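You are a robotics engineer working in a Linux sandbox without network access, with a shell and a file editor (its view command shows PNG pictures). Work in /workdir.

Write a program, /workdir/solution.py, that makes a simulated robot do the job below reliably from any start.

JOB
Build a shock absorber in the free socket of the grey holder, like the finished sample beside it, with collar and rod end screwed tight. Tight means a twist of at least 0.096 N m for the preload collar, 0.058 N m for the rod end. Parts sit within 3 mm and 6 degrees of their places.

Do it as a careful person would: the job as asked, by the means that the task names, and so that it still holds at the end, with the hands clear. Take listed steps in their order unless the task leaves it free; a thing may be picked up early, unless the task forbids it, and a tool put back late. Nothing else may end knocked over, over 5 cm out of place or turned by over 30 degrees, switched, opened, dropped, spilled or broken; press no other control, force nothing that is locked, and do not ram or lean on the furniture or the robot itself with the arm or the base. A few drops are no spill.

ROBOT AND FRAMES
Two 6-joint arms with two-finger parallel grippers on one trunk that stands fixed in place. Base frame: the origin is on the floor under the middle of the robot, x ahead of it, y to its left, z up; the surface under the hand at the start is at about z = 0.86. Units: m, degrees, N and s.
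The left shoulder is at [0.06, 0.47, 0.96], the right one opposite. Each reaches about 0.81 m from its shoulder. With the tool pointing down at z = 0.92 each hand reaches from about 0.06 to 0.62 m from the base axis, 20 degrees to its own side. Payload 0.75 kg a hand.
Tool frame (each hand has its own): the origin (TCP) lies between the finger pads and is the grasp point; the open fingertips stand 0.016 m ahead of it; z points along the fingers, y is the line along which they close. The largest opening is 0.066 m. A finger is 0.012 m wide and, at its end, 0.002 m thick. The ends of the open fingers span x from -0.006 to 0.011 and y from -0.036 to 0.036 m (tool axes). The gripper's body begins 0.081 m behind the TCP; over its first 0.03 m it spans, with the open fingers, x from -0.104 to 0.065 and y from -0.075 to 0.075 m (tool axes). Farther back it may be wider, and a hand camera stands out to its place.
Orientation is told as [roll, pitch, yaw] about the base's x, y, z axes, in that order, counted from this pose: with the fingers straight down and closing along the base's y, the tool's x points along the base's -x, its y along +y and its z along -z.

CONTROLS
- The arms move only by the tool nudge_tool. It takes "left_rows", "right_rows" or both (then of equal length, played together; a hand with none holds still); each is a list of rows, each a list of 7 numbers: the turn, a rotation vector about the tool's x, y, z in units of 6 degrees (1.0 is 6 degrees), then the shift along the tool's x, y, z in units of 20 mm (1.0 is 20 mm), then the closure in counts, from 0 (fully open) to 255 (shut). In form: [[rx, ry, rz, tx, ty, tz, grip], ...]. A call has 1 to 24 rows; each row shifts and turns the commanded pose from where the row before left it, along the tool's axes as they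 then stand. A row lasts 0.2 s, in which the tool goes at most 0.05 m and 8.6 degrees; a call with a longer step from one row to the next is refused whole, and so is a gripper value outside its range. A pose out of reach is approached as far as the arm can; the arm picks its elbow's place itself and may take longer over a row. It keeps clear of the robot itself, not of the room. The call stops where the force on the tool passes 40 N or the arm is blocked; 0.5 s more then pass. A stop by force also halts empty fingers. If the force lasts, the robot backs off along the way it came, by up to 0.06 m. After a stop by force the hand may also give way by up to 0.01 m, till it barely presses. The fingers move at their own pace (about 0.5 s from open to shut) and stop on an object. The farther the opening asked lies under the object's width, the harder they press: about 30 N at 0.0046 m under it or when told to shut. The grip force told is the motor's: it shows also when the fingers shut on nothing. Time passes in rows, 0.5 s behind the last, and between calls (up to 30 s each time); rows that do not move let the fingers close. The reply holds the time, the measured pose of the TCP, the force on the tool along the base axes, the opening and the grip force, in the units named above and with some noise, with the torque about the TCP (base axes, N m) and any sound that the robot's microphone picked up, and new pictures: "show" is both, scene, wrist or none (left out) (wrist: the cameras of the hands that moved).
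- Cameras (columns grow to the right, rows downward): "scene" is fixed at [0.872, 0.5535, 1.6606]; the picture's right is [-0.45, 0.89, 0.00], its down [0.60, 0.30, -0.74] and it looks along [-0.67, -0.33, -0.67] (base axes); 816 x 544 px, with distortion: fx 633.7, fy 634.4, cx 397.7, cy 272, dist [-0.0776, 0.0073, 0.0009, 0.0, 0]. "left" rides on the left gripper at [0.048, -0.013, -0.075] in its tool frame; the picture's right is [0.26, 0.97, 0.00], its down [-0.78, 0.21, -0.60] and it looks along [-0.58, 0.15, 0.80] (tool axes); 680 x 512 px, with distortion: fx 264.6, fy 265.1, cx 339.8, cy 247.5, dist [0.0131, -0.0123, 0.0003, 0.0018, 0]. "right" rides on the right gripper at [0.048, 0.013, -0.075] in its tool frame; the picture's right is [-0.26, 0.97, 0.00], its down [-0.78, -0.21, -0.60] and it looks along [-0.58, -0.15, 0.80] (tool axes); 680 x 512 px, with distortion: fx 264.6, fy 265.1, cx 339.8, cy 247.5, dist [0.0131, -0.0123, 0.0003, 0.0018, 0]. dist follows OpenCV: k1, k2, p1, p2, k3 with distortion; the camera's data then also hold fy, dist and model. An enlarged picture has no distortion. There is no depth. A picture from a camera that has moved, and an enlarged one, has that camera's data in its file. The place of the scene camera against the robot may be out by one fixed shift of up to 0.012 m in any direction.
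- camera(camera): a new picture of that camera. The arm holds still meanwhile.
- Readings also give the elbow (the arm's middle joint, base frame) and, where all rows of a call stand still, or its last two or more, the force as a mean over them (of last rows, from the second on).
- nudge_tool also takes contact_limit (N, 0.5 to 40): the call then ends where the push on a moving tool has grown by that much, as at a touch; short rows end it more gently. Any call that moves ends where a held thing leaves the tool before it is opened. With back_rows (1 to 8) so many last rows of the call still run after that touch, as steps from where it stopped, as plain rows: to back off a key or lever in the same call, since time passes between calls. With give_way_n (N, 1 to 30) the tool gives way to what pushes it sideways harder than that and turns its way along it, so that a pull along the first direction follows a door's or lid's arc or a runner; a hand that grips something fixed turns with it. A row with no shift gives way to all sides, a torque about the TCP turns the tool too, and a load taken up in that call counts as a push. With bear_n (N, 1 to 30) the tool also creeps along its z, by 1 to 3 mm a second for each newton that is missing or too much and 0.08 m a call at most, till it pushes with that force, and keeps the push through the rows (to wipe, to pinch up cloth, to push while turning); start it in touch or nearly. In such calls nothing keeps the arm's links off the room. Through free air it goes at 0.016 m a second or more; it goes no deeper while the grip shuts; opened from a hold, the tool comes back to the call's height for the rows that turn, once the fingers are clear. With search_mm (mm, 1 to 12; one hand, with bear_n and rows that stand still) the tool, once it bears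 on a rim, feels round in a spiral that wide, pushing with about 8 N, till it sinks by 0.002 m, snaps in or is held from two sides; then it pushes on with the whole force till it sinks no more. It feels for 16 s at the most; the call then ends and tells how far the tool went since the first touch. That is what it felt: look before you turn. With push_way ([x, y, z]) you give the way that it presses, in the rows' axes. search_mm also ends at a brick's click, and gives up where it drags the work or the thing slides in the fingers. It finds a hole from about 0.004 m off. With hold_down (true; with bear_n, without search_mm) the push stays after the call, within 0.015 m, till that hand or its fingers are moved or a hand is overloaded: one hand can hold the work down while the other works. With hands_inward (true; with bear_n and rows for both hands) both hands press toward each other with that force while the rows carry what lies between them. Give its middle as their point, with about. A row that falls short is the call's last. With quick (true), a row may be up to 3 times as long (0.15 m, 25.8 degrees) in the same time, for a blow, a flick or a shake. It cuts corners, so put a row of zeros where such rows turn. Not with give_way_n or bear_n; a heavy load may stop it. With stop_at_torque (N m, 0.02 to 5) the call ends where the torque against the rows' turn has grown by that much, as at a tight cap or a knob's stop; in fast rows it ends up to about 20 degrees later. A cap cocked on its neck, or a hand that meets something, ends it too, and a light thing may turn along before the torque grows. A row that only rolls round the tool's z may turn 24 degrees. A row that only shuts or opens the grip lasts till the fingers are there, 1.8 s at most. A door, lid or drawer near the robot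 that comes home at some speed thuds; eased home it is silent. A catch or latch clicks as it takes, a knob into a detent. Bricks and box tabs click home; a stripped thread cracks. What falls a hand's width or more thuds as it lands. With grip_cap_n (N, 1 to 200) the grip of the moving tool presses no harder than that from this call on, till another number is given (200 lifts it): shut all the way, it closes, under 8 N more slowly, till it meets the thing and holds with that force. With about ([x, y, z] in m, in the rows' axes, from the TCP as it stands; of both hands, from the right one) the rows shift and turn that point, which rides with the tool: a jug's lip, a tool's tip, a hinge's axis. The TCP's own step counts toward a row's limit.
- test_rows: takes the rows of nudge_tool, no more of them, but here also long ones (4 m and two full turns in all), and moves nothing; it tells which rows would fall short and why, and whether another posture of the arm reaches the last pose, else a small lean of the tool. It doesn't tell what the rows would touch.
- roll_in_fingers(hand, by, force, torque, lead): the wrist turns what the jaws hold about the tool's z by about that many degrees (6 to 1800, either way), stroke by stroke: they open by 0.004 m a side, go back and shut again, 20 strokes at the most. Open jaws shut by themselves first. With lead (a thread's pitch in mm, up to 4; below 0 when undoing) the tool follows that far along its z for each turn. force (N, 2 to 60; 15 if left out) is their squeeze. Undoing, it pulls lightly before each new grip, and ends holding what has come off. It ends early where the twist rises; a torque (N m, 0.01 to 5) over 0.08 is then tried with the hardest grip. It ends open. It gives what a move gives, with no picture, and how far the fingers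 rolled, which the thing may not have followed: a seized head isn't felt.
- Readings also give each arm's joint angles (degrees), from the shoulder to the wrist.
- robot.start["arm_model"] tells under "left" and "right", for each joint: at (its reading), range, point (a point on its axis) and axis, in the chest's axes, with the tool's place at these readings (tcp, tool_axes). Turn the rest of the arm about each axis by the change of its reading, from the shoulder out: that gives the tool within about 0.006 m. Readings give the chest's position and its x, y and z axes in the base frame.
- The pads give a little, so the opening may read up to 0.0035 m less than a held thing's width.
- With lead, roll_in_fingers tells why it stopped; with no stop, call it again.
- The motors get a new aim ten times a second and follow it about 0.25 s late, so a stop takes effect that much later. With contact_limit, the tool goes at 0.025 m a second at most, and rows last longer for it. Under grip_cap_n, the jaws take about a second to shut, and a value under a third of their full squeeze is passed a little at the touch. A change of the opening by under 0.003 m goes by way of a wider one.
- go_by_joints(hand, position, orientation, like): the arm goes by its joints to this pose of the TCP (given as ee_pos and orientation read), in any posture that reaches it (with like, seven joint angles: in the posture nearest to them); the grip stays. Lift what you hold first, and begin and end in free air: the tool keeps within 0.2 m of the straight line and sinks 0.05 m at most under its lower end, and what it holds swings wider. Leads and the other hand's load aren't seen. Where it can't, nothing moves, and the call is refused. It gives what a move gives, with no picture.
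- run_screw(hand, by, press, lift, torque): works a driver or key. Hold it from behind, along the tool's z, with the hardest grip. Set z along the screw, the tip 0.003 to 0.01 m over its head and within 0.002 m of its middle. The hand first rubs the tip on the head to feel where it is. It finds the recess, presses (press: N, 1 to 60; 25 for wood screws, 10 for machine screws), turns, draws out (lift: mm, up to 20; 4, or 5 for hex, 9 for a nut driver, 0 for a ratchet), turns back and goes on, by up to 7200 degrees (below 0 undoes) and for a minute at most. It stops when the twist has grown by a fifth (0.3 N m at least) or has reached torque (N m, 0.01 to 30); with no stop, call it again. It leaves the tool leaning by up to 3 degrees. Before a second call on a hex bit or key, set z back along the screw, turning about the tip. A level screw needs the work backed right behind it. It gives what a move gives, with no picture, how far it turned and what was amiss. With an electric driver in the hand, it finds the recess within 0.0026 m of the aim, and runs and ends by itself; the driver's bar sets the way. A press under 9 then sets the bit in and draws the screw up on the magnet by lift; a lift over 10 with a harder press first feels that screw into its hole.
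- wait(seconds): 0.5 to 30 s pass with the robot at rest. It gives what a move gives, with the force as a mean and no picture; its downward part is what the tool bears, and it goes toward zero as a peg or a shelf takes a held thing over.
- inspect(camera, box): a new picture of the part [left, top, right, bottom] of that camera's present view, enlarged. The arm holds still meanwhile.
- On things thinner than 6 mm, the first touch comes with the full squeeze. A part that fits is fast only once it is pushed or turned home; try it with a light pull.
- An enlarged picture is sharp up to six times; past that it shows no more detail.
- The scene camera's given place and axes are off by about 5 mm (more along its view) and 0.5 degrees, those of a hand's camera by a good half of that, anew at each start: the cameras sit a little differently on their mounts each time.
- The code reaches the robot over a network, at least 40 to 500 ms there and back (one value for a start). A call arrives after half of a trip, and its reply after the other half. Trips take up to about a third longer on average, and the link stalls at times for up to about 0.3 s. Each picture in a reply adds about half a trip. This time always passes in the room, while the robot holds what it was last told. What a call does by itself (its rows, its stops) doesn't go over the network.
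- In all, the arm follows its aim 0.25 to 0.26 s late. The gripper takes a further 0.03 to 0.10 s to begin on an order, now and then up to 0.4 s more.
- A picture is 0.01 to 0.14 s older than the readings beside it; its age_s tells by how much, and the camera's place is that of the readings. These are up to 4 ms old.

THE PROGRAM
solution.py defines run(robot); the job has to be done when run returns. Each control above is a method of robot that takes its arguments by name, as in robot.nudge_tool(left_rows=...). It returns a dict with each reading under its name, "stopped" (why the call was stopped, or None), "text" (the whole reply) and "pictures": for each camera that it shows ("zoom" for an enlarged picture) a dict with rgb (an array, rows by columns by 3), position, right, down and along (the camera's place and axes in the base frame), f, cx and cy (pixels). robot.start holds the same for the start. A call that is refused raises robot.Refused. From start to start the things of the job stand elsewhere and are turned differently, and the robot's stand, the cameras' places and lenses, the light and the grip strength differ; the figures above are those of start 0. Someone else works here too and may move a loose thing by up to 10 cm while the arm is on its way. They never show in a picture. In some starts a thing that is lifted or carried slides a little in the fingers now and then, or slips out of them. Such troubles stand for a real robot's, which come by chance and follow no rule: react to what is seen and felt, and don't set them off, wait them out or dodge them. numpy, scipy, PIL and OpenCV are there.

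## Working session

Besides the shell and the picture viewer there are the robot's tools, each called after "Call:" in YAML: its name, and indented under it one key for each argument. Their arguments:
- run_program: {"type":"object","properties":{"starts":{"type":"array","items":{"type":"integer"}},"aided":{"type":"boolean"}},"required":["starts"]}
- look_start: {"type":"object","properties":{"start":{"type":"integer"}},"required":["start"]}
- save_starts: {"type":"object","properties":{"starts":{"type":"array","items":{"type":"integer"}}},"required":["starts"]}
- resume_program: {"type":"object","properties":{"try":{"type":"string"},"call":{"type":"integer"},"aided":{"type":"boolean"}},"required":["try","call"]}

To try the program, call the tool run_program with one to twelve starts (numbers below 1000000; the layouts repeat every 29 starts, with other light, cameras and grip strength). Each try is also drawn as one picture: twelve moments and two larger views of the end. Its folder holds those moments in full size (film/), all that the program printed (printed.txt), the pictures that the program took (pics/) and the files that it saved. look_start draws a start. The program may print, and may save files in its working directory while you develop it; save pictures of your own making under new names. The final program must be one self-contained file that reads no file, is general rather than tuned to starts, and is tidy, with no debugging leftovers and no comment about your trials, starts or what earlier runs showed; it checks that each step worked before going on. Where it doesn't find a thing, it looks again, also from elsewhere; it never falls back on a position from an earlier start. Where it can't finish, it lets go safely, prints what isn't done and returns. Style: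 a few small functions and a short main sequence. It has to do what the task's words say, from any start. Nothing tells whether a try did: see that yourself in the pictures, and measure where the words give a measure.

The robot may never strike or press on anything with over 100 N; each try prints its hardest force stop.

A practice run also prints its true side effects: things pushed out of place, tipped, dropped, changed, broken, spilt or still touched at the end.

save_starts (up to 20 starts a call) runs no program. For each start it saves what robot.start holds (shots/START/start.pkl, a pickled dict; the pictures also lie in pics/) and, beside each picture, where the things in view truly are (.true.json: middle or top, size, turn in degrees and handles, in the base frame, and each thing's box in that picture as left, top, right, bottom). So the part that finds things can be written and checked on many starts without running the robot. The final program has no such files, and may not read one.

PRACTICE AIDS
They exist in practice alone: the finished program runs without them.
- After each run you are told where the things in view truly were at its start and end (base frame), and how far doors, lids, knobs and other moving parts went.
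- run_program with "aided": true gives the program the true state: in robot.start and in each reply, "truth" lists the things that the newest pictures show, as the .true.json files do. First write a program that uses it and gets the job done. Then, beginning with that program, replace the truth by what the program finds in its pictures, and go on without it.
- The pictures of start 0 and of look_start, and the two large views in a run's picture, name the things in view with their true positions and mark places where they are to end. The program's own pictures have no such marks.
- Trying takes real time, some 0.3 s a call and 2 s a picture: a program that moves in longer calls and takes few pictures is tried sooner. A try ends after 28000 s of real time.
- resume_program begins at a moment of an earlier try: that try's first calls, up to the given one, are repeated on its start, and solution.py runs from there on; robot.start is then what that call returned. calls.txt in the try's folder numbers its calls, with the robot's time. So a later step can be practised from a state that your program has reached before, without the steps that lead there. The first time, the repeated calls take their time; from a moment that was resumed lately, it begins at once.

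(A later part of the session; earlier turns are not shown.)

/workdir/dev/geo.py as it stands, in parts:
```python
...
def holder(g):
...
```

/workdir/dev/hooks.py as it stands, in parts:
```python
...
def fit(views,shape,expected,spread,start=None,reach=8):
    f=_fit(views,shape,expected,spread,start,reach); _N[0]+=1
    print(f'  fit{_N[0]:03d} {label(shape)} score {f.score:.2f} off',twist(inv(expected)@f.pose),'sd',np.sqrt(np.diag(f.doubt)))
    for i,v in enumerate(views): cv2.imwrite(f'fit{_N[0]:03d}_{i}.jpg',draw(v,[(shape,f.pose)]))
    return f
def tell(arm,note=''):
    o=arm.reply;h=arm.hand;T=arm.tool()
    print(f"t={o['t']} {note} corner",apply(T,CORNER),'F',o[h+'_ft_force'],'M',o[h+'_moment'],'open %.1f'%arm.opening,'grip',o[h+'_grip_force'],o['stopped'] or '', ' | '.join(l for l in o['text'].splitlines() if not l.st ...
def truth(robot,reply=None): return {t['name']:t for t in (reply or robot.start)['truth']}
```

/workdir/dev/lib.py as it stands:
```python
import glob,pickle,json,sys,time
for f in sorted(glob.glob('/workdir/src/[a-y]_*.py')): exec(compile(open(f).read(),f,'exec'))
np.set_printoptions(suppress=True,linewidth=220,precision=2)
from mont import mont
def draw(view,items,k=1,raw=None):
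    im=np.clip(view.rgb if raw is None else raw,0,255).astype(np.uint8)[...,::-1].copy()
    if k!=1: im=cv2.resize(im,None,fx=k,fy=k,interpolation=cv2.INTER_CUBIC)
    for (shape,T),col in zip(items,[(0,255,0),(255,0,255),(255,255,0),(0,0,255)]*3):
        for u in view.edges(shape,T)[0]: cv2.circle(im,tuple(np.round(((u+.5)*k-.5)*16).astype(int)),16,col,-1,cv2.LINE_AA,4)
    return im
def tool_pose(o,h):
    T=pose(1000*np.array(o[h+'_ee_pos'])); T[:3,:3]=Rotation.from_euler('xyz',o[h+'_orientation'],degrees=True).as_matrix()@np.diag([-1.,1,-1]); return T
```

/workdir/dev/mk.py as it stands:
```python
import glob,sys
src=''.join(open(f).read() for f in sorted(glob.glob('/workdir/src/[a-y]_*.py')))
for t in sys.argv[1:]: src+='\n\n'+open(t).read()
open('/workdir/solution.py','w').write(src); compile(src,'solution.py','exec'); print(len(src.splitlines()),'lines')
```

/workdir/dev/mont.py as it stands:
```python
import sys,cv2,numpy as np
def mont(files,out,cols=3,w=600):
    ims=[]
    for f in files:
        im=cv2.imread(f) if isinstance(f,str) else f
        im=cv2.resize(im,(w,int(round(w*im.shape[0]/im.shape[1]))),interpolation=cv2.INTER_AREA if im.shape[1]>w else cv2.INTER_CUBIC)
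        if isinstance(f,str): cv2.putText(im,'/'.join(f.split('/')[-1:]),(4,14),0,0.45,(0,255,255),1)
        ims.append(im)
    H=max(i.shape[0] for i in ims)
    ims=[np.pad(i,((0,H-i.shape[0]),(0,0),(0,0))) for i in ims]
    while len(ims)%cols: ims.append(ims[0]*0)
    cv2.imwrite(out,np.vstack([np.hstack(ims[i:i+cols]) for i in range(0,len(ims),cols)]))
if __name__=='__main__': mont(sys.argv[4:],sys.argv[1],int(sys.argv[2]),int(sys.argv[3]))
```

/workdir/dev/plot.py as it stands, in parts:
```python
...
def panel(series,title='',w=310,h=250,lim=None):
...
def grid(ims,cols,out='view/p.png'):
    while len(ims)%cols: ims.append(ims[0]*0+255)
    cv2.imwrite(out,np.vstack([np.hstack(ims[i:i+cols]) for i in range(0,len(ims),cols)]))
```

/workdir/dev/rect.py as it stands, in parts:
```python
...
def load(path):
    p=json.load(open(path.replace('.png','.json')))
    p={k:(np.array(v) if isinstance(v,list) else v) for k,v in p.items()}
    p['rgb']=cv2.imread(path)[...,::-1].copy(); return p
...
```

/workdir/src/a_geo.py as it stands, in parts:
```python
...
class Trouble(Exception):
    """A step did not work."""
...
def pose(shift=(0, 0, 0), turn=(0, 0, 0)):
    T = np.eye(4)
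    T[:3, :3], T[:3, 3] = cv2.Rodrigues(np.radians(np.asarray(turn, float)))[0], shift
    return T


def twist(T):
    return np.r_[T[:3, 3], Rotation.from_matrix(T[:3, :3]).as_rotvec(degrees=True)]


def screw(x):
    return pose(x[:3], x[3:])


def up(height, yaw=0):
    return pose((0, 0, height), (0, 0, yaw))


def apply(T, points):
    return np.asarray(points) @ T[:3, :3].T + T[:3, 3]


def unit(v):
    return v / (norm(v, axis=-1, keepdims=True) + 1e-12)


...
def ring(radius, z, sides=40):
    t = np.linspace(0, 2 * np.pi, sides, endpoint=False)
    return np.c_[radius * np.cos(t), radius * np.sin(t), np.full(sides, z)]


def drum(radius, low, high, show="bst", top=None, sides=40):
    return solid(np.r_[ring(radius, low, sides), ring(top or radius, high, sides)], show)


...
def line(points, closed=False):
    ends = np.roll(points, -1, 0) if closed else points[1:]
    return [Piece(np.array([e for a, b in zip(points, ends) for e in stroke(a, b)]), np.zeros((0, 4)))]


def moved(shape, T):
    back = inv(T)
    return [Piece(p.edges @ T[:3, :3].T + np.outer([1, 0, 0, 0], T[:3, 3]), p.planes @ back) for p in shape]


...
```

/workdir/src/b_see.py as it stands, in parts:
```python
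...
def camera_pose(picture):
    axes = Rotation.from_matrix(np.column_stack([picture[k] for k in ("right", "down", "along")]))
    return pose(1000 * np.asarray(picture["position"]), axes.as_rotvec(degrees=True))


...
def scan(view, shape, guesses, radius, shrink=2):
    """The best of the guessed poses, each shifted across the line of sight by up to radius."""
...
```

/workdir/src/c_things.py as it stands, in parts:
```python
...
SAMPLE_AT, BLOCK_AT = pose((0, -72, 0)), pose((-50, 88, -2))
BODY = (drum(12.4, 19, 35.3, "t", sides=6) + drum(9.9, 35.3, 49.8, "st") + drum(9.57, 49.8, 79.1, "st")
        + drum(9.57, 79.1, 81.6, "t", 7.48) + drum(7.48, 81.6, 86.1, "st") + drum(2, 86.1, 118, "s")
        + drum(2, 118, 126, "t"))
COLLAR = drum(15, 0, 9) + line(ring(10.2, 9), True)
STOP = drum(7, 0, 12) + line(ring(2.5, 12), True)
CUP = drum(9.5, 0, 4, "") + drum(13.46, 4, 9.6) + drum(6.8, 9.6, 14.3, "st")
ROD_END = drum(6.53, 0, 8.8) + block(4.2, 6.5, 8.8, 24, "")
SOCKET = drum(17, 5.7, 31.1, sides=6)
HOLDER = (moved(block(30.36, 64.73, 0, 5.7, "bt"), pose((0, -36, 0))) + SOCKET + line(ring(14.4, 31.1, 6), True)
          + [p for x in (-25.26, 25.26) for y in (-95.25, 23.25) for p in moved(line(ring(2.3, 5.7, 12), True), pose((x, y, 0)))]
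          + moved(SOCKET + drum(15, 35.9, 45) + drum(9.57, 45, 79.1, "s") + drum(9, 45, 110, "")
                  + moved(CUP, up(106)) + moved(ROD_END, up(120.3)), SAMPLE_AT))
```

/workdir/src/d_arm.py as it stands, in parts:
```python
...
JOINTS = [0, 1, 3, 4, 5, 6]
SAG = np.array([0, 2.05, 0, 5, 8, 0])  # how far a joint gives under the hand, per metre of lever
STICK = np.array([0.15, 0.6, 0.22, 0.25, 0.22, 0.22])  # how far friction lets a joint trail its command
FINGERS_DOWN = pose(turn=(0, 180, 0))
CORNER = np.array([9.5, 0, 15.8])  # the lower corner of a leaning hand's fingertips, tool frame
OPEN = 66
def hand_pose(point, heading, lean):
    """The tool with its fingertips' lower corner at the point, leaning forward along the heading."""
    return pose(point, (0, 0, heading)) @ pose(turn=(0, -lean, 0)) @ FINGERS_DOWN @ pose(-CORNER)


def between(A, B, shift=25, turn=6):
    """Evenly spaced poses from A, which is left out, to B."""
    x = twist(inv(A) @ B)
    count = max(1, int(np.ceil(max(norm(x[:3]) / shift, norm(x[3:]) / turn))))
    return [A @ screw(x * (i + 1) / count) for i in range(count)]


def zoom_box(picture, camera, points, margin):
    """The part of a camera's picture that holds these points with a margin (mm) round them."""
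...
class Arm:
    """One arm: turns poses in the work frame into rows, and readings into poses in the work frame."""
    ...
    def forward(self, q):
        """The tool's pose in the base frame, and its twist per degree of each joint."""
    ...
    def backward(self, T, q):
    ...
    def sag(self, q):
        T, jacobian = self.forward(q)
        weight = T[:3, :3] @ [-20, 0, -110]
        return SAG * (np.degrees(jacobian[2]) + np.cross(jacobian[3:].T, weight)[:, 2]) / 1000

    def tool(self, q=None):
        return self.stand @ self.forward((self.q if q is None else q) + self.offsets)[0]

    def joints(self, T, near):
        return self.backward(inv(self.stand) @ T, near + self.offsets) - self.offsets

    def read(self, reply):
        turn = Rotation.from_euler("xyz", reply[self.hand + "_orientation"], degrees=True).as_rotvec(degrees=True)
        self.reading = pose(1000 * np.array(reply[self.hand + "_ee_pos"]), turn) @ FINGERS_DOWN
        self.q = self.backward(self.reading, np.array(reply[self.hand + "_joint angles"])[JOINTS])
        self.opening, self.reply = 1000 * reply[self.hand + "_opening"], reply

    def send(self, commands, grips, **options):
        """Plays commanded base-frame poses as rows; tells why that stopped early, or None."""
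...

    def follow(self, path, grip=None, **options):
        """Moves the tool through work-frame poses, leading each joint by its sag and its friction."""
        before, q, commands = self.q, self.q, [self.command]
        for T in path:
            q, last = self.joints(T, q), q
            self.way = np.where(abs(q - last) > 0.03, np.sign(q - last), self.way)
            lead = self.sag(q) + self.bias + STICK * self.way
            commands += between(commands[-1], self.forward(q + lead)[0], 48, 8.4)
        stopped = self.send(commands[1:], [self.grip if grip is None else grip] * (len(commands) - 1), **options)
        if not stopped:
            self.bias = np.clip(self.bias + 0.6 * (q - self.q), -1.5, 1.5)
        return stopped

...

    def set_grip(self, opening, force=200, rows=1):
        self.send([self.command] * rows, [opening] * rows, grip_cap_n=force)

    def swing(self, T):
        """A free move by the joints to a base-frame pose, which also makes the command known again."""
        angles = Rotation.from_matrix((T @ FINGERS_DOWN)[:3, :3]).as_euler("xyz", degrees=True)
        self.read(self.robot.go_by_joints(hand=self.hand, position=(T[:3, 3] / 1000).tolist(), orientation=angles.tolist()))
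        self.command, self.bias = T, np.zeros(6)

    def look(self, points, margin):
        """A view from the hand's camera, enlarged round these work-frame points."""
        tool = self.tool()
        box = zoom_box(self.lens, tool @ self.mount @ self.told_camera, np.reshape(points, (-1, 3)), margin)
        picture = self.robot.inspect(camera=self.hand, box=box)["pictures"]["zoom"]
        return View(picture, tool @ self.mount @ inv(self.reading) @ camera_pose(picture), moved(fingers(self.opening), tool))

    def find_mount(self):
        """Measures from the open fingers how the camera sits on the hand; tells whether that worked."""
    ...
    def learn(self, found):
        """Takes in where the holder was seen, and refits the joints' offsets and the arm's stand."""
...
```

View /workdir/view/p.png

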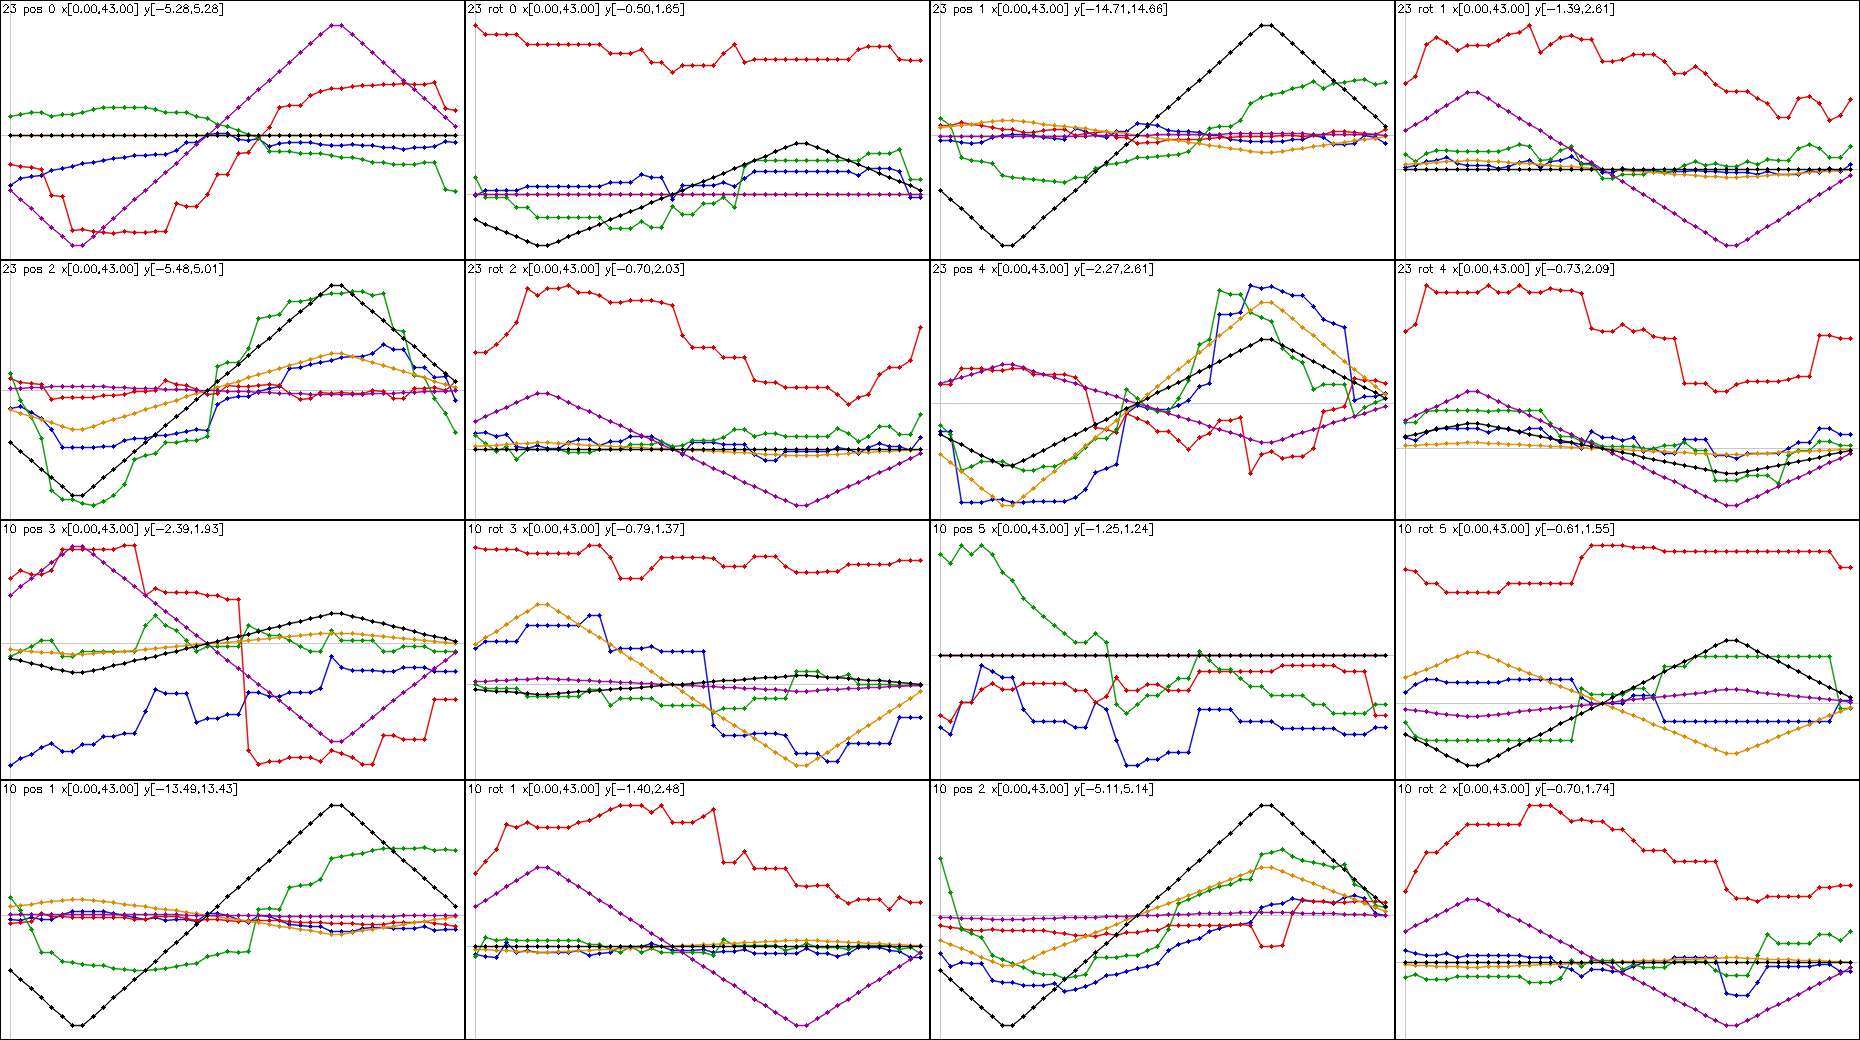

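```bash
cd /workdir; cat > dev/e2.py <<'EOF'
def run(robot):
    t=truth(robot); S=1000*np.array(t['finished shock absorber']['centre'])+[0,72,0]; S[2]=860; W=inv(pose(S))
    arms={h:Arm(robot,h,W) for h in ('left','right')}
    for a in arms.values(): a.swing(pose((250,a.side*420,1150))@FINGERS_DOWN)
    k=int(os.getcwd().split('start')[-1]); arm=arms['left']
    arm.swing(inv(W)@hand_pose((-20,0,170),-arm.side*30,40)); q0=arm.backward(arm.command,arm.q); log=[]; T0=arm.command
    F=pose(T0[:3,3],(0,0,np.degrees(np.arctan2(T0[1,3]-470,T0[0,3]-60))))
    tri=np.r_[np.linspace(0,1,7),np.linspace(1,-1,19),np.linspace(-1,.5,14)]
    kicks={3:[[],[2]],23:[[6,-6],[1,-1,1,-1]]}[k]
    for kick in kicks:
      for tag,f in (('q3',lambda s:arm.forward(q0+.8*s*np.eye(6)[3])[0]),('rad',lambda s:F@pose((3*s,0,0))@inv(F)@T0),('lat',lambda s:F@pose((0,3*s,0))@inv(F)@T0)):
        for s in tri:
            C=f(s); arm.send([C@pose(turn=(0,0,a)) for a in kick]+[C] if len(kick)!=2 else [C@pose(turn=(0,0,a)) for a in (6,0)],[66]*30)
            log.append((f'{kick} {tag}',inv(F)@C@inv(inv(F)@T0),inv(F)@arm.reading@inv(inv(F)@T0),arm.reply['left_joint angles'],arm.q))
    pickle.dump(log,open('log.pkl','wb'))
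EOF
python3 dev/mk.py dev/hooks.py dev/e2.py
cat > dev/u3.py <<'EOF'
from lib import *; from plot import *
ims=[]
for f in sorted(glob.glob(sys.argv[1]+'*/log.pkl')):
    LL=pickle.load(open(f,'rb'))
    for tag in dict.fromkeys(l[0] for l in LL):
        L=[l for l in LL if l[0]==tag]; t=np.arange(len(L))
        C=np.array([twist(l[1]) for l in L]);Q=np.array([twist(l[2]) for l in L]); Q[:,2]-=Q[:,2].mean(); Q[:,4]-=Q[:,4].mean()
        ims.append(panel([(t,Q[:,k]) for k in range(3)]+[(t,C[:,k]) for k in range(3)],f'{tag} pos',w=310,h=260))
        ims.append(panel([(t,Q[:,k]) for k in range(3,6)]+[(t,C[:,k]) for k in range(3,6)],f'{tag} rot',w=310,h=260))
print(np.array([np.array(l[3])[JOINTS]-l[4] for l in LL]).std(0))
grid(ims,6)
EOF
```

```text
449 lines
```

Call:
run_program:
  starts: [3,23]
  aided: true

```text
start 3: the program ran to its end; ended at 240 s after 243 calls; force stops 0; side effects: none; picture: runs/011_start3/film.png
truly, at the start (base frame, m): shock body middle [0.375, 0.058, 0.925], turned -90.0 degrees; bump stop middle [0.282, 0.091, 0.866], turned 32.0 degrees; shock spring middle [0.341, -0.283, 0.892], turned 33.0 degrees; spring cup middle [0.313, -0.042, 0.867], turned -136.0 degrees; preload collar middle [0.334, -0.148, 0.865], turned 13.0 degrees; rod end middle [0.343, -0.199, 0.873], turned -94.0 degrees; finished shock absorber middle [0.425, -0.102, 0.936], turned -90.0 degrees; oil bottle cap middle [0.535, -0.182, 0.954], turned -112.0 degrees; oil bottle cap middle [0.518, -0.118, 0.954], turned -65.0 degrees; felt dauber middle [0.502, -0.303, 0.895], turned -90.0 degrees; shock oil bottle middle [0.535, -0.182, 0.909], turned -112.0 degrees; shock oil bottle middle [0.518, -0.118, 0.909], turned -65.0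 degrees; tin of tyre dressing middle [0.52, -0.35, 0.864], turned -90.0 degrees; block of solder cups middle [0.568, -0.242, 0.872], turned -76.0 degrees; pinion gear middle [0.497, -0.061, 0.865], turned -40.0 degrees; pinion gear middle [0.513, -0.022, 0.865], turned -90.0 degrees
truly, at the end (base frame, m): shock body middle [0.375, 0.058, 0.925], turned -90.0 degrees; bump stop middle [0.282, 0.091, 0.866], turned 32.0 degrees; shock spring middle [0.341, -0.283, 0.892], turned 33.0 degrees; spring cup middle [0.313, -0.042, 0.867], turned -136.0 degrees; preload collar middle [0.334, -0.148, 0.865], turned 13.0 degrees; rod end middle [0.343, -0.199, 0.873], turned -94.0 degrees; finished shock absorber middle [0.425, -0.102, 0.936], turned -90.0 degrees; oil bottle cap middle [0.518, -0.118, 0.954], turned -65.0 degrees; pinion gear middle [0.497, -0.061, 0.865], turned -40.0 degrees; shock oil bottle middle [0.518, -0.118, 0.909], turned -65.0 degrees; pinion gear middle [0.513, -0.022, 0.865], turned -90.0 degrees; pinion gear middle [0.536, -0.072, 0.865], turned 10.0 degrees; oil bottle cap middle [0.535, -0.182, 0.954], turned -112.0 degrees; shock stand middle [0.53, 0.11, 0.877], turned -90.0 degrees; shock oil bottle middle [0.535, -0.182, 0.909], turned -112.0 degrees; spare battery middle [0.595, 0.05, 0.872], turned -97.0 degrees
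truly, parts that move: left rear wheel turns from 0 (shut) to 360 (open) degrees: -0 at the start, -0 to -0 on the way, -0 at the end; right rear wheel turns from 0 (shut) to 360 (open) degrees: -0 at the start, -0 to -0 on the way, -0 at the end; spur gear turns from 0 (shut) to 360 (open) degrees: -0 at the start, -0 to -0 on the way, -0 at the end; motor spindle turns from 0 (shut) to 360 (open) degrees: 0.1 at the start, 0.1 to 0.1 on the way, 0.1 at the end; run-in motor switch slides from 0 (shut) to 8 (open) mm: 0 at the start, 0 to 0 on the way, 0 at the end; speed dial turns from 0 (shut) to 180 (open) degrees: 0 at the start, 0 to 0 on the way, 0 at the end

start 23: the program ran to its end; ended at 367 s after 243 calls; force stops 0; side effects: none; picture: runs/011_start23/film.png
truly, at the start (base frame, m): shock body middle [0.375, 0.058, 0.925], turned -90.0 degrees; bump stop middle [0.372, 0.135, 0.866], turned -36.0 degrees; shock spring middle [0.269, -0.084, 0.892], turned -139.0 degrees; spring cup middle [0.292, 0.019, 0.867], turned -146.0 degrees; preload collar middle [0.33, -0.078, 0.865], turned -112.0 degrees; rod end middle [0.464, -0.208, 0.873], turned 78.0 degrees; finished shock absorber middle [0.425, -0.102, 0.936], turned -90.0 degrees; oil bottle cap middle [0.518, -0.118, 0.954], turned -65.0 degrees; oil bottle cap middle [0.535, -0.182, 0.954], turned -112.0 degrees; shock oil bottle middle [0.518, -0.118, 0.909], turned -65.0 degrees; shock oil bottle middle [0.535, -0.182, 0.909], turned -112.0 degrees; pinion gear middle [0.497, -0.061, 0.865], turned -40.0 degrees; felt dauber middle [0.502, -0.303, 0.895], turned -90.0 degrees; pinion gear middle [0.536, -0.072, 0.865], turned 10.0 degrees; pinion gear middle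 [0.513, -0.022, 0.865], turned -90.0 degrees; shock stand middle [0.53, 0.11, 0.877], turned -90.0 degrees
truly, at the end (base frame, m): shock body middle [0.375, 0.058, 0.925], turned -90.0 degrees; bump stop middle [0.372, 0.135, 0.866], turned -36.0 degrees; shock spring middle [0.269, -0.084, 0.892], turned -139.0 degrees; spring cup middle [0.292, 0.019, 0.867], turned -146.0 degrees; preload collar middle [0.33, -0.078, 0.865], turned -112.0 degrees; rod end middle [0.464, -0.208, 0.873], turned 78.0 degrees; finished shock absorber middle [0.425, -0.102, 0.936], turned -90.0 degrees; oil bottle cap middle [0.518, -0.118, 0.954], turned -65.0 degrees; shock oil bottle middle [0.518, -0.118, 0.909], turned -65.0 degrees; pinion gear middle [0.497, -0.061, 0.865], turned -40.0 degrees; pinion gear middle [0.513, -0.022, 0.865], turned -90.0 degrees; oil bottle cap middle [0.535, -0.182, 0.954], turned -112.0 degrees; pinion gear middle [0.536, -0.072, 0.865], turned 10.0 degrees; shock oil bottle middle [0.535, -0.182, 0.909], turned -112.0 degrees; shock stand middle [0.53, 0.11, 0.877], turned -90.0 degrees; spare battery middle [0.595, 0.05, 0.872], turned -97.0 degrees
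truly, parts that move: left rear wheel turns from 0 (shut) to 360 (open) degrees: -0 at the start, -0 to -0 on the way, -0 at the end; right rear wheel turns from 0 (shut) to 360 (open) degrees: -0 at the start, -0 to -0 on the way, -0 at the end; run-in motor switch slides from 0 (shut) to 8 (open) mm: 0 at the start, 0 to 0 on the way, 0 at the end
```

```bash
cd /workdir; python3 dev/u3.py runs/011
```

```text
[0.03 0.04 0.07 0.06 0.06 0.06]
```

View /workdir/view/p.png

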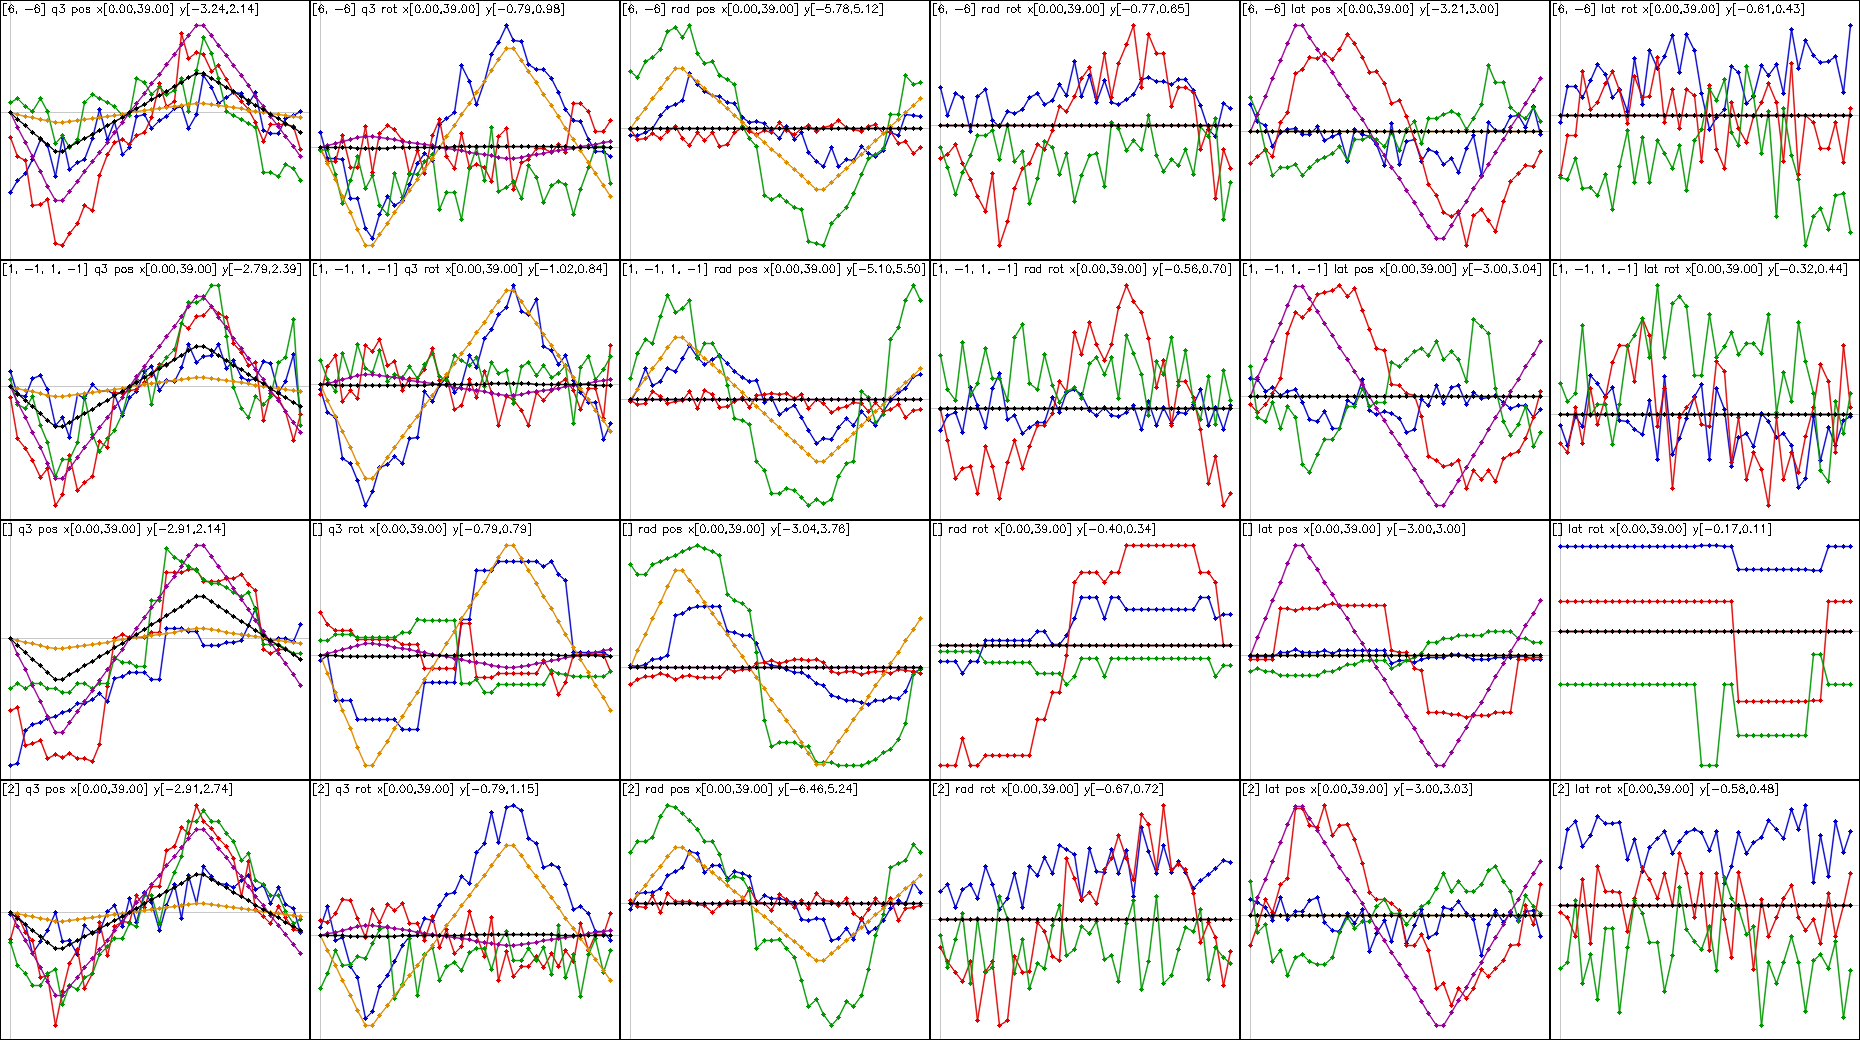

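```bash
cd /workdir; python3 - <<'EOF'
import re
s=open('src/d_arm.py').read()
s=s.replace('SAG = np.array([0, 2.05, 0, 5, 8, 0])','SAG = np.array([0, 2.05, 1.5, 5, 3, 0])').replace('STICK = np.array([0.15, 0.6, 0.22, 0.25, 0.22, 0.22])','STICK = np.array([0.12, 0.65, 0.1, 0, 0, 0])')
a=s.index('    def follow('); b=s.index('    def set_grip(')
s=s[:a]+'''    def follow(self, path, grip=None, free=True, **options):
        """Moves the tool through work-frame poses, leading each joint by its sag and its friction."""
        q, commands = self.q, [self.command]
        for T in path:
            q, last = self.joints(T, q), q
            self.way = np.where(abs(q - last) > 0.08, np.sign(q - last), self.way)
            lead = self.sag(q) + self.bias + STICK * self.way
            commands += between(commands[-1], self.forward(q + lead)[0], 48, 8.4)
        stopped = self.send(commands[1:], [self.grip if grip is None else grip] * (len(commands) - 1), **options)
        if free and not stopped:
            self.bias = np.clip(self.bias + 0.4 * (q - self.q), -1, 1)
        return stopped

    def move(self, T, shift=25, turn=6, **options):
        return self.follow(between(self.tool(), T, shift, turn), **options)

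    def edge(self, shift):
        """Shifts the tool by a few mm: level by the joints that stick least, up or down by the shoulder."""
        q = self.backward(self.command, self.q)
        jacobian = self.stand[:3, :3] @ self.forward(q)[1][:3]
        ease = np.array([0, abs(shift[2]) > 0.8, 0.15, 1, 1, 0])
        step = ease * np.linalg.lstsq(np.r_[jacobian * ease * [[1], [1], [0.3]], 0.2 * np.eye(6)],
                                      np.r_[shift * np.array([1, 1, 0.3]), np.zeros(6)], rcond=None)[0]
        if step[1] * self.way[1] < 0:
            step[1], self.way[1] = step[1] - 1.6 * STICK[1] * self.way[1], -self.way[1]
        self.bias = self.bias + step * (1 - np.eye(6)[1]) / 2
        goal = self.forward(q + step)[0]
        return self.send([goal @ up(0, 1), goal], [self.grip] * 2)  # the roll makes the arm heed a small step

    def settle(self, point, goal, within, tries=8):
        """Brings a point of the tool frame to a goal; each step lands a little off, so it may take several."""
        for _ in range(tries):
            error = goal - apply(self.tool(), point)
            if norm(error[:2]) < within and abs(error[2]) < 1.2:
                return True
            self.edge(error * [0.7, 0.7, 1])
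        return False

'''+s[b:]
open('src/d_arm.py','w').write(s)

s=open('src/c_things.py').read()
s=s.replace('''BODY = (drum(12.4, 19, 35.3, "t", sides=6)''','''BODY = (drum(12.4, 19, 35.3, sides=6)''')
s=s.replace('SOCKET =','''SPRING = [p for r, z in ((12.5, 1), (10.5, 1), (12.5, 64), (10.5, 64)) for p in line(ring(r, z), True)]
SOCKET =''')
s+='''
# Heights count from a part's own origin: `hold` is where the fingertips go, `foot` its lowest point.
# `meet` and `seat` are the origin's heights over the bench where it first meets the build and where it ends.
Part = namedtuple("Part", "name shape width foot height hold squeeze meet seat")
PARTS = [Part("shock body", BODY, 19, 7, 126, 55, 15, 24, 0),
         Part("preload collar", COLLAR, 30, 0, 9, 1.5, 10, 126, 35.6),
         Part("bump stop", STOP, 14, 0, 12, 3, 8, 126, 86.1),
         Part("shock spring", SPRING, 25, 0, 65, 45, 8, 126, 45),
         Part("spring cup", CUP, 27, 0, 14.3, 3.5, 10, 126, 106),
         Part("rod end", ROD_END, 13, 0, 26, 1.5, 12, 126, 120.3)]
'''
open('src/c_things.py','w').write(s)
EOF
cat > src/e_plan.py <<'EOF'


# ---------------------------------------------------------------- keeping clear

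def hand_points(opening):
    """Points all over the hand in the tool frame: fingers, rail, both camera housings and wrist."""
    points = [(x, side * (opening / 2 + y), 15.8 - back)
              for back in range(0, 91, 10) for side in (1, -1) for y in (0, min(2 + 0.4 * back, 30))
              for x in (-2 - 0.33 * back, 3, 35 if 55 < back < 85 else 10 + 0.2 * back)]
    points += [(x, y, z) for x in (-35, 0, 35) for y in range(-75, 76, 15) for z in (-81, -96, -111)]
    points += [(x, y, z) for x in (-104, -80, -55, 50, 65) for y in range(-30, 31, 15) for z in (-70, -90, -111)]
    return np.r_[points, *(ring(45, z, 12) for z in (-130, -160, -190))]


def gap(points, posts):
    """The least distance of these points from upright posts, each given as x, y, radius and height."""
    x, y, radius, height = np.transpose(posts)[:, :, None]
    aside, above = np.hypot(points[:, 0] - x, points[:, 1] - y) - radius, points[:, 2] - height
    return np.where((aside > 0) & (above > 0), np.hypot(aside, above), np.maximum(aside, above)).min()


def room(arm, T, points, posts):
    """The margin (mm) that a tool pose leaves to the posts, to the bench and to the end of the arm's reach."""
    wrist = apply(inv(arm.stand) @ T, [0, 0, -200]) - arm.pivots[1]
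    placed = apply(T, points)
    return min(gap(placed, posts), placed[points[:, 2] < -50, 2].min(), 602 - norm(wrist), norm(wrist[:2]) - 130)


def outward(arm, point):
    """The heading from the arm's shoulder to a point."""
    x, y, _ = point - apply(arm.stand, arm.pivots[1])
    return np.degrees(np.arctan2(y, x))


def ahead(heading):
    return apply(up(0, heading), [1, 0, 0])


def glide(A, B):
    """Tool poses from A to B on which the wrist goes straight, and so stays within reach."""
    wrist = up(-200)
    count = max(len(between(A, B, 30, 7)), len(between(A @ wrist, B @ wrist, 30, 7)))
    step = twist(inv(A @ wrist) @ B @ wrist) / count
    return [A @ wrist @ screw(step * (i + 1)) @ inv(wrist) for i in range(count)]


def travel(arm, goal, posts, load=(), grip=None):
    """Takes the tool to the goal on the lowest arch that keeps clear of the posts."""
    start, points = arm.tool(), np.r_[hand_points(max(arm.grip, arm.opening, grip or 0)), np.reshape(load, (-1, 3))]
    paths = [glide(start, goal)]
    for height in range(60, 261, 20):
        for back in (0, 0.6, 1.2):
            A, B = (pose(max(height - T[2, 3], 0) * (np.eye(3)[2] - back * unit(T[:3, 2] * [1, 1, 0]))) @ T
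                    for T in (start, goal))
            paths.append(glide(start, A) + glide(A, B) + glide(B, goal))
    ends = [room(arm, T, points, posts) for T in (start, goal)]

    def lack(path):
        worst = 0
        for T in (T for A, B in zip([start, *path], path) for T in between(A, B, 15, 7)):
            wanted = min(18, *(end + 0.25 * norm((T - E)[:3, 3]) for end, E in zip(ends, (start, goal))))
            worst = max(worst, wanted - room(arm, T, points, posts))
        return worst

    best = np.inf, None
    for path in paths:
        best = min(best, (lack(path), path), key=lambda entry: entry[0])
        if best[0] < 1:
            break
    if arm.follow(best[1], grip):
        raise Trouble(f"the {arm.hand} arm was stopped on its way")
EOF
cat > src/f_job.py <<'EOF'


# ---------------------------------------------------------------- the job

HEADINGS, LEANS = range(-110, 111, 5), (30, 35, 40, 45, 50)


class Job:
    def __init__(self, robot, stand):
        self.robot, self.places, self.built = robot, {}, []
        self.arms = [Arm(robot, hand, stand) for hand in ("left", "right")]

    def posts(self, without=None, build=True):
        """What stands about: sample, plate, block, the clutter behind the holder, loose parts and the build."""
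        posts = [(0, -72, 16, 146), (0, 0, 17, 31), (0, 0, 40, 8), (0, -72, 40, 8), (*BLOCK_AT[:2, 3], 29, 26),
                 (130, -120, 60, 108)]
        posts += [(*self.places[p.name][:2, 3], max(p.width / 2, 10), p.height)
                  for p in PARTS if p.name in self.places and p is not without]
        return posts + [(0, 0, 15, 146 if len(self.built) == 6 else 126)] * (build and bool(self.built))

    def landmarks(self):
        return HOLDER

    def park(self, arm):
        home = arm.stand @ pose((250, arm.side * 420, 1150)) @ FINGERS_DOWN
        if norm((arm.tool() - home)[:3, 3]) > 30:
            travel(arm, home, self.posts(), grip=OPEN)

    def turn_to(self, arm):
        for other in self.arms:
            if other is not arm:
                self.park(other)

    def calibrate(self, arm):
        """Looks at the holder from several sides to learn where the hand and its camera truly are."""
        side, frame = arm.side, [(x, y, z) for x in (-30, 30) for y, z in ((-100, 0), (30, 0), (-72, 140))]
        self.turn_to(arm)
        for i, (point, heading, lean) in enumerate([((-110, 30 * side, 200), -25 * side, 20), ((-130, 110 * side - 20, 185), -55 * side, 35),
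                                                    ((-170, -20, 170), 0, 30), ((-150, -60 * side - 20, 180), 15 * side, 25),
                                                    ((-120, 20 * side, 170), -20 * side, 40)]):
            arm.follow(glide(arm.tool(), hand_pose(point, heading, lean)))
            if i == 0:
                arm.find_mount()
            radius = 20 if arm.sightings else 50
            view = arm.look(frame, radius / 2 + 5)
            sight = unit(view.camera[:3, 3] - [0, 0, 40])
            guesses = [up(40) @ pose(sight * d, sight * a) @ up(-40) for a in range(-6, 7, 3) for d in (-15, 0, 15)]
            found = fit([view], HOLDER, np.eye(4), [30] * 3 + [5] * 3, scan(view, HOLDER, guesses, radius, 3), 12)
            if found.score > 0.5:
                arm.learn(found)

    def plan(self, part):
        """The arm, lean and headings for taking the part and for setting it in, with the most room."""
        place, posts, points = self.places[part.name], self.posts(part, False), hand_points(part.width + 18)
        best = -np.inf, None
        for arm in self.arms:
            for lean in LEANS:
                def merit(spot, heights, heading, posts):
                    poses = [hand_pose(spot + [0, 0, part.hold + z], heading, lean) for z in heights]
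                    return min(14, *(room(arm, T, points, posts) for T in poses)), -0.04 * abs(heading - outward(arm, spot))
                takes = {h: merit(place[:3, 3], (0, 30), h, self.posts(part)) for h in HEADINGS}
                puts = {h: merit(np.zeros(3), (part.seat, part.meet + 12), h, posts) for h in HEADINGS}
                for take in HEADINGS:
                    put = take if part.shape is BODY else max(puts, key=lambda h: sum(puts[h]))
                    score = sum(takes[take]) + sum(puts[put]) - 0.15 * abs(lean - 35)
                    best = max(best, (score, (arm, lean, take, put)), key=lambda entry: entry[0])
        return best[1]

    def measure(self, arm, part, expected, radius, spread):
        view = arm.look(apply(expected, [(0, 0, part.foot), (0, 0, part.height)]), part.width / 2 + radius + 3)
        return fit([view], part.shape, expected, spread, scan(view, part.shape, [expected], radius))

    def pick(self, arm, part, lean, heading):
        place, opening = self.places[part.name], part.width + 18

        def grasp(above=0):
            spot = apply(place, [0, 0, part.hold]) + (1 if part.height < 30 else 4) * ahead(heading)
            return hand_pose(spot + above * (np.eye(3)[2] - 0.5 * ahead(heading)), heading, lean)

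        travel(arm, grasp(35), self.posts(), grip=OPEN)
        place = self.measure(arm, part, place, 10, [5, 5, 1.5, 0.3, 0.3, 3]).pose
        arm.move(grasp(8), 10, grip=opening)
        place = self.measure(arm, part, place, 2, [2, 2, 1, 0.3, 0.3, 3]).pose
        arm.move(grasp(0.5), 4)
        arm.settle(CORNER, apply(grasp(), CORNER), 1)
        arm.set_grip(0, part.squeeze, 7)
        tell(arm, "gripped")
        held = inv(arm.tool()) @ place
        held[1, 3] -= apply(held, [0, 0, part.hold])[1]
        del self.places[part.name]
        arm.move(up(40) @ arm.tool(), 8)
        return self.in_hand(arm, part, held)

    def in_hand(self, arm, part, held):
        return inv(arm.tool()) @ self.measure(arm, part, arm.tool() @ held, 2, [1.5, 1.5, 1.5, 2, 2, 3]).pose

    def sight(self, arm, screens=()):
        """Corrects the arm's stand by a look at the holder."""
        view = arm.look([(0, 0, 0), (0, 0, 126), (0, -72, 0), (0, -72, 100)], 28)
        view.screens += screens
        found = fit([view], self.landmarks(), np.eye(4), [1.2] * 3 + [0.35] * 3)
        if found.score > 0.5:
            arm.stand, view.camera = inv(found.pose) @ arm.stand, inv(found.pose) @ view.camera
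        return view
EOF
cat >> dev/hooks.py <<'EOF'
class Counted:
    def __init__(s,r): s.r=r; s.n=0; s.start=r.start; s.Refused=r.Refused
    def __getattr__(s,k):
        f=getattr(s.r,k)
        def g(**kw):
            s.n+=1; o=f(**kw)
            if 'truth' in o: s.truth={t['name']:t for t in o['truth']}
            extra=[l for l in o.get('text','').splitlines() if not l.startswith(('t:','left','right','chest'))]
            if k!='inspect' and (extra or o.get('stopped')): print('   >>',s.n,k,o.get('stopped'),extra)
            return o
        return g
def save(job,name,**extra):
    r=job.robot
    d=dict(job={k:v for k,v in vars(job).items() if k not in('robot','arms')},arms=[{k:v for k,v in vars(a).items() if k!='robot'} for a in job.arms],start=r.start,n=r.n,N=_N[0],extra=extra)
    pickle.dump(d,open(f'{name}.pkl','wb')); print('== saved',name,'at call',r.n)
def restore(robot,path):
    d=pickle.load(open(path,'rb')); robot.start=d['start']; robot.n=d['n']; _N[0]=d['N']; job=Job.__new__(Job); vars(job).update(d['job']); job.robot=robot; job.arms=[]
    for v in d['arms']: a=Arm.__new__(Arm); vars(a).update(v); a.robot=robot; job.arms.append(a)
    return job,d['extra']
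def snap(job,point,margin=40):
    lens=job.robot.start['pictures']['scene']
    return job.robot.inspect(camera='scene',box=zoom_box(lens,job.W@camera_pose(lens),np.reshape(point,(-1,3)),margin))['pictures']['zoom']
def aided_job(robot):
    t=truth(robot); S=1000*np.array(t['finished shock absorber']['centre'])+[0,72,0]; S[2]=860; W=inv(pose(S))
    job=Job(robot,W); job.W=W
    for a in job.arms: a.swing(pose((250,a.side*420,1150))@FINGERS_DOWN)
    for p in PARTS: job.places[p.name]=BLOCK_AT if p.shape is BODY else pose(apply(W,1000*np.array(t[p.name]['centre']))*[1,1,0],(0,0,t[p.name]['yaw']+90))
    return job
EOF
cat > dev/e3.py <<'EOF'
def run(robot):
    robot=Counted(robot); job=aided_job(robot)
    for a in job.arms: job.calibrate(a)
    save(job,'cal')
    for part in PARTS[1:]:
        t=time.time(); arm,lean,take,put=job.plan(part); print('---',part.name,arm.hand,lean,take,put,time.time()-t)
        job.turn_to(arm); P=job.places[part.name]
        held=job.pick(arm,part,lean,take); print('held',twist(held))
        T=arm.tool()@held; snap(job,apply(T,[0,0,part.height/2]),45)
        arm.move(up(-38.5)@arm.tool(),6); arm.move(up(-T[2,3]+38.5)@arm.tool(),3); tell(arm,'down'); T=arm.tool()@held
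        arm.set_grip(part.width+18,rows=3); job.places[part.name]=pose(T[:3,3]*[1,1,0])
        arm.move(arm.tool()@up(-35),10,grip=OPEN); job.measure(arm,part,job.places[part.name],3,[2,2,1,.3,.3,3])
    part=PARTS[0]; arm,lean,take,put=job.plan(part); print('---',part.name,arm.hand,lean,take,put); job.turn_to(arm)
    held=job.pick(arm,part,lean,take)
    travel(arm,up(34)@inv(held),job.posts()); job.sight(arm,moved(BODY,arm.tool()@held)); held=job.in_hand(arm,part,held)
    arm.move(up(27)@inv(held),4); print(arm.settle(apply(held,[0,0,15]),np.array([0,0,15+27]),.5),twist(arm.tool()@held))
    arm.move(up(-2)@inv(held),3,free=False); tell(arm,'in'); print(twist(arm.tool()@held))
    arm.move(up(0)@inv(held),3,free=False); arm.set_grip(37,rows=3); job.built.append(part.name)
    arm.move(arm.tool()@up(-45),10,grip=OPEN); v=job.sight(arm); fit([v],BODY,np.eye(4),[2,2,3,2,2,5])
    save(job,'body')
EOF
python3 dev/mk.py dev/hooks.py dev/e3.py
```

```text
690 lines
```

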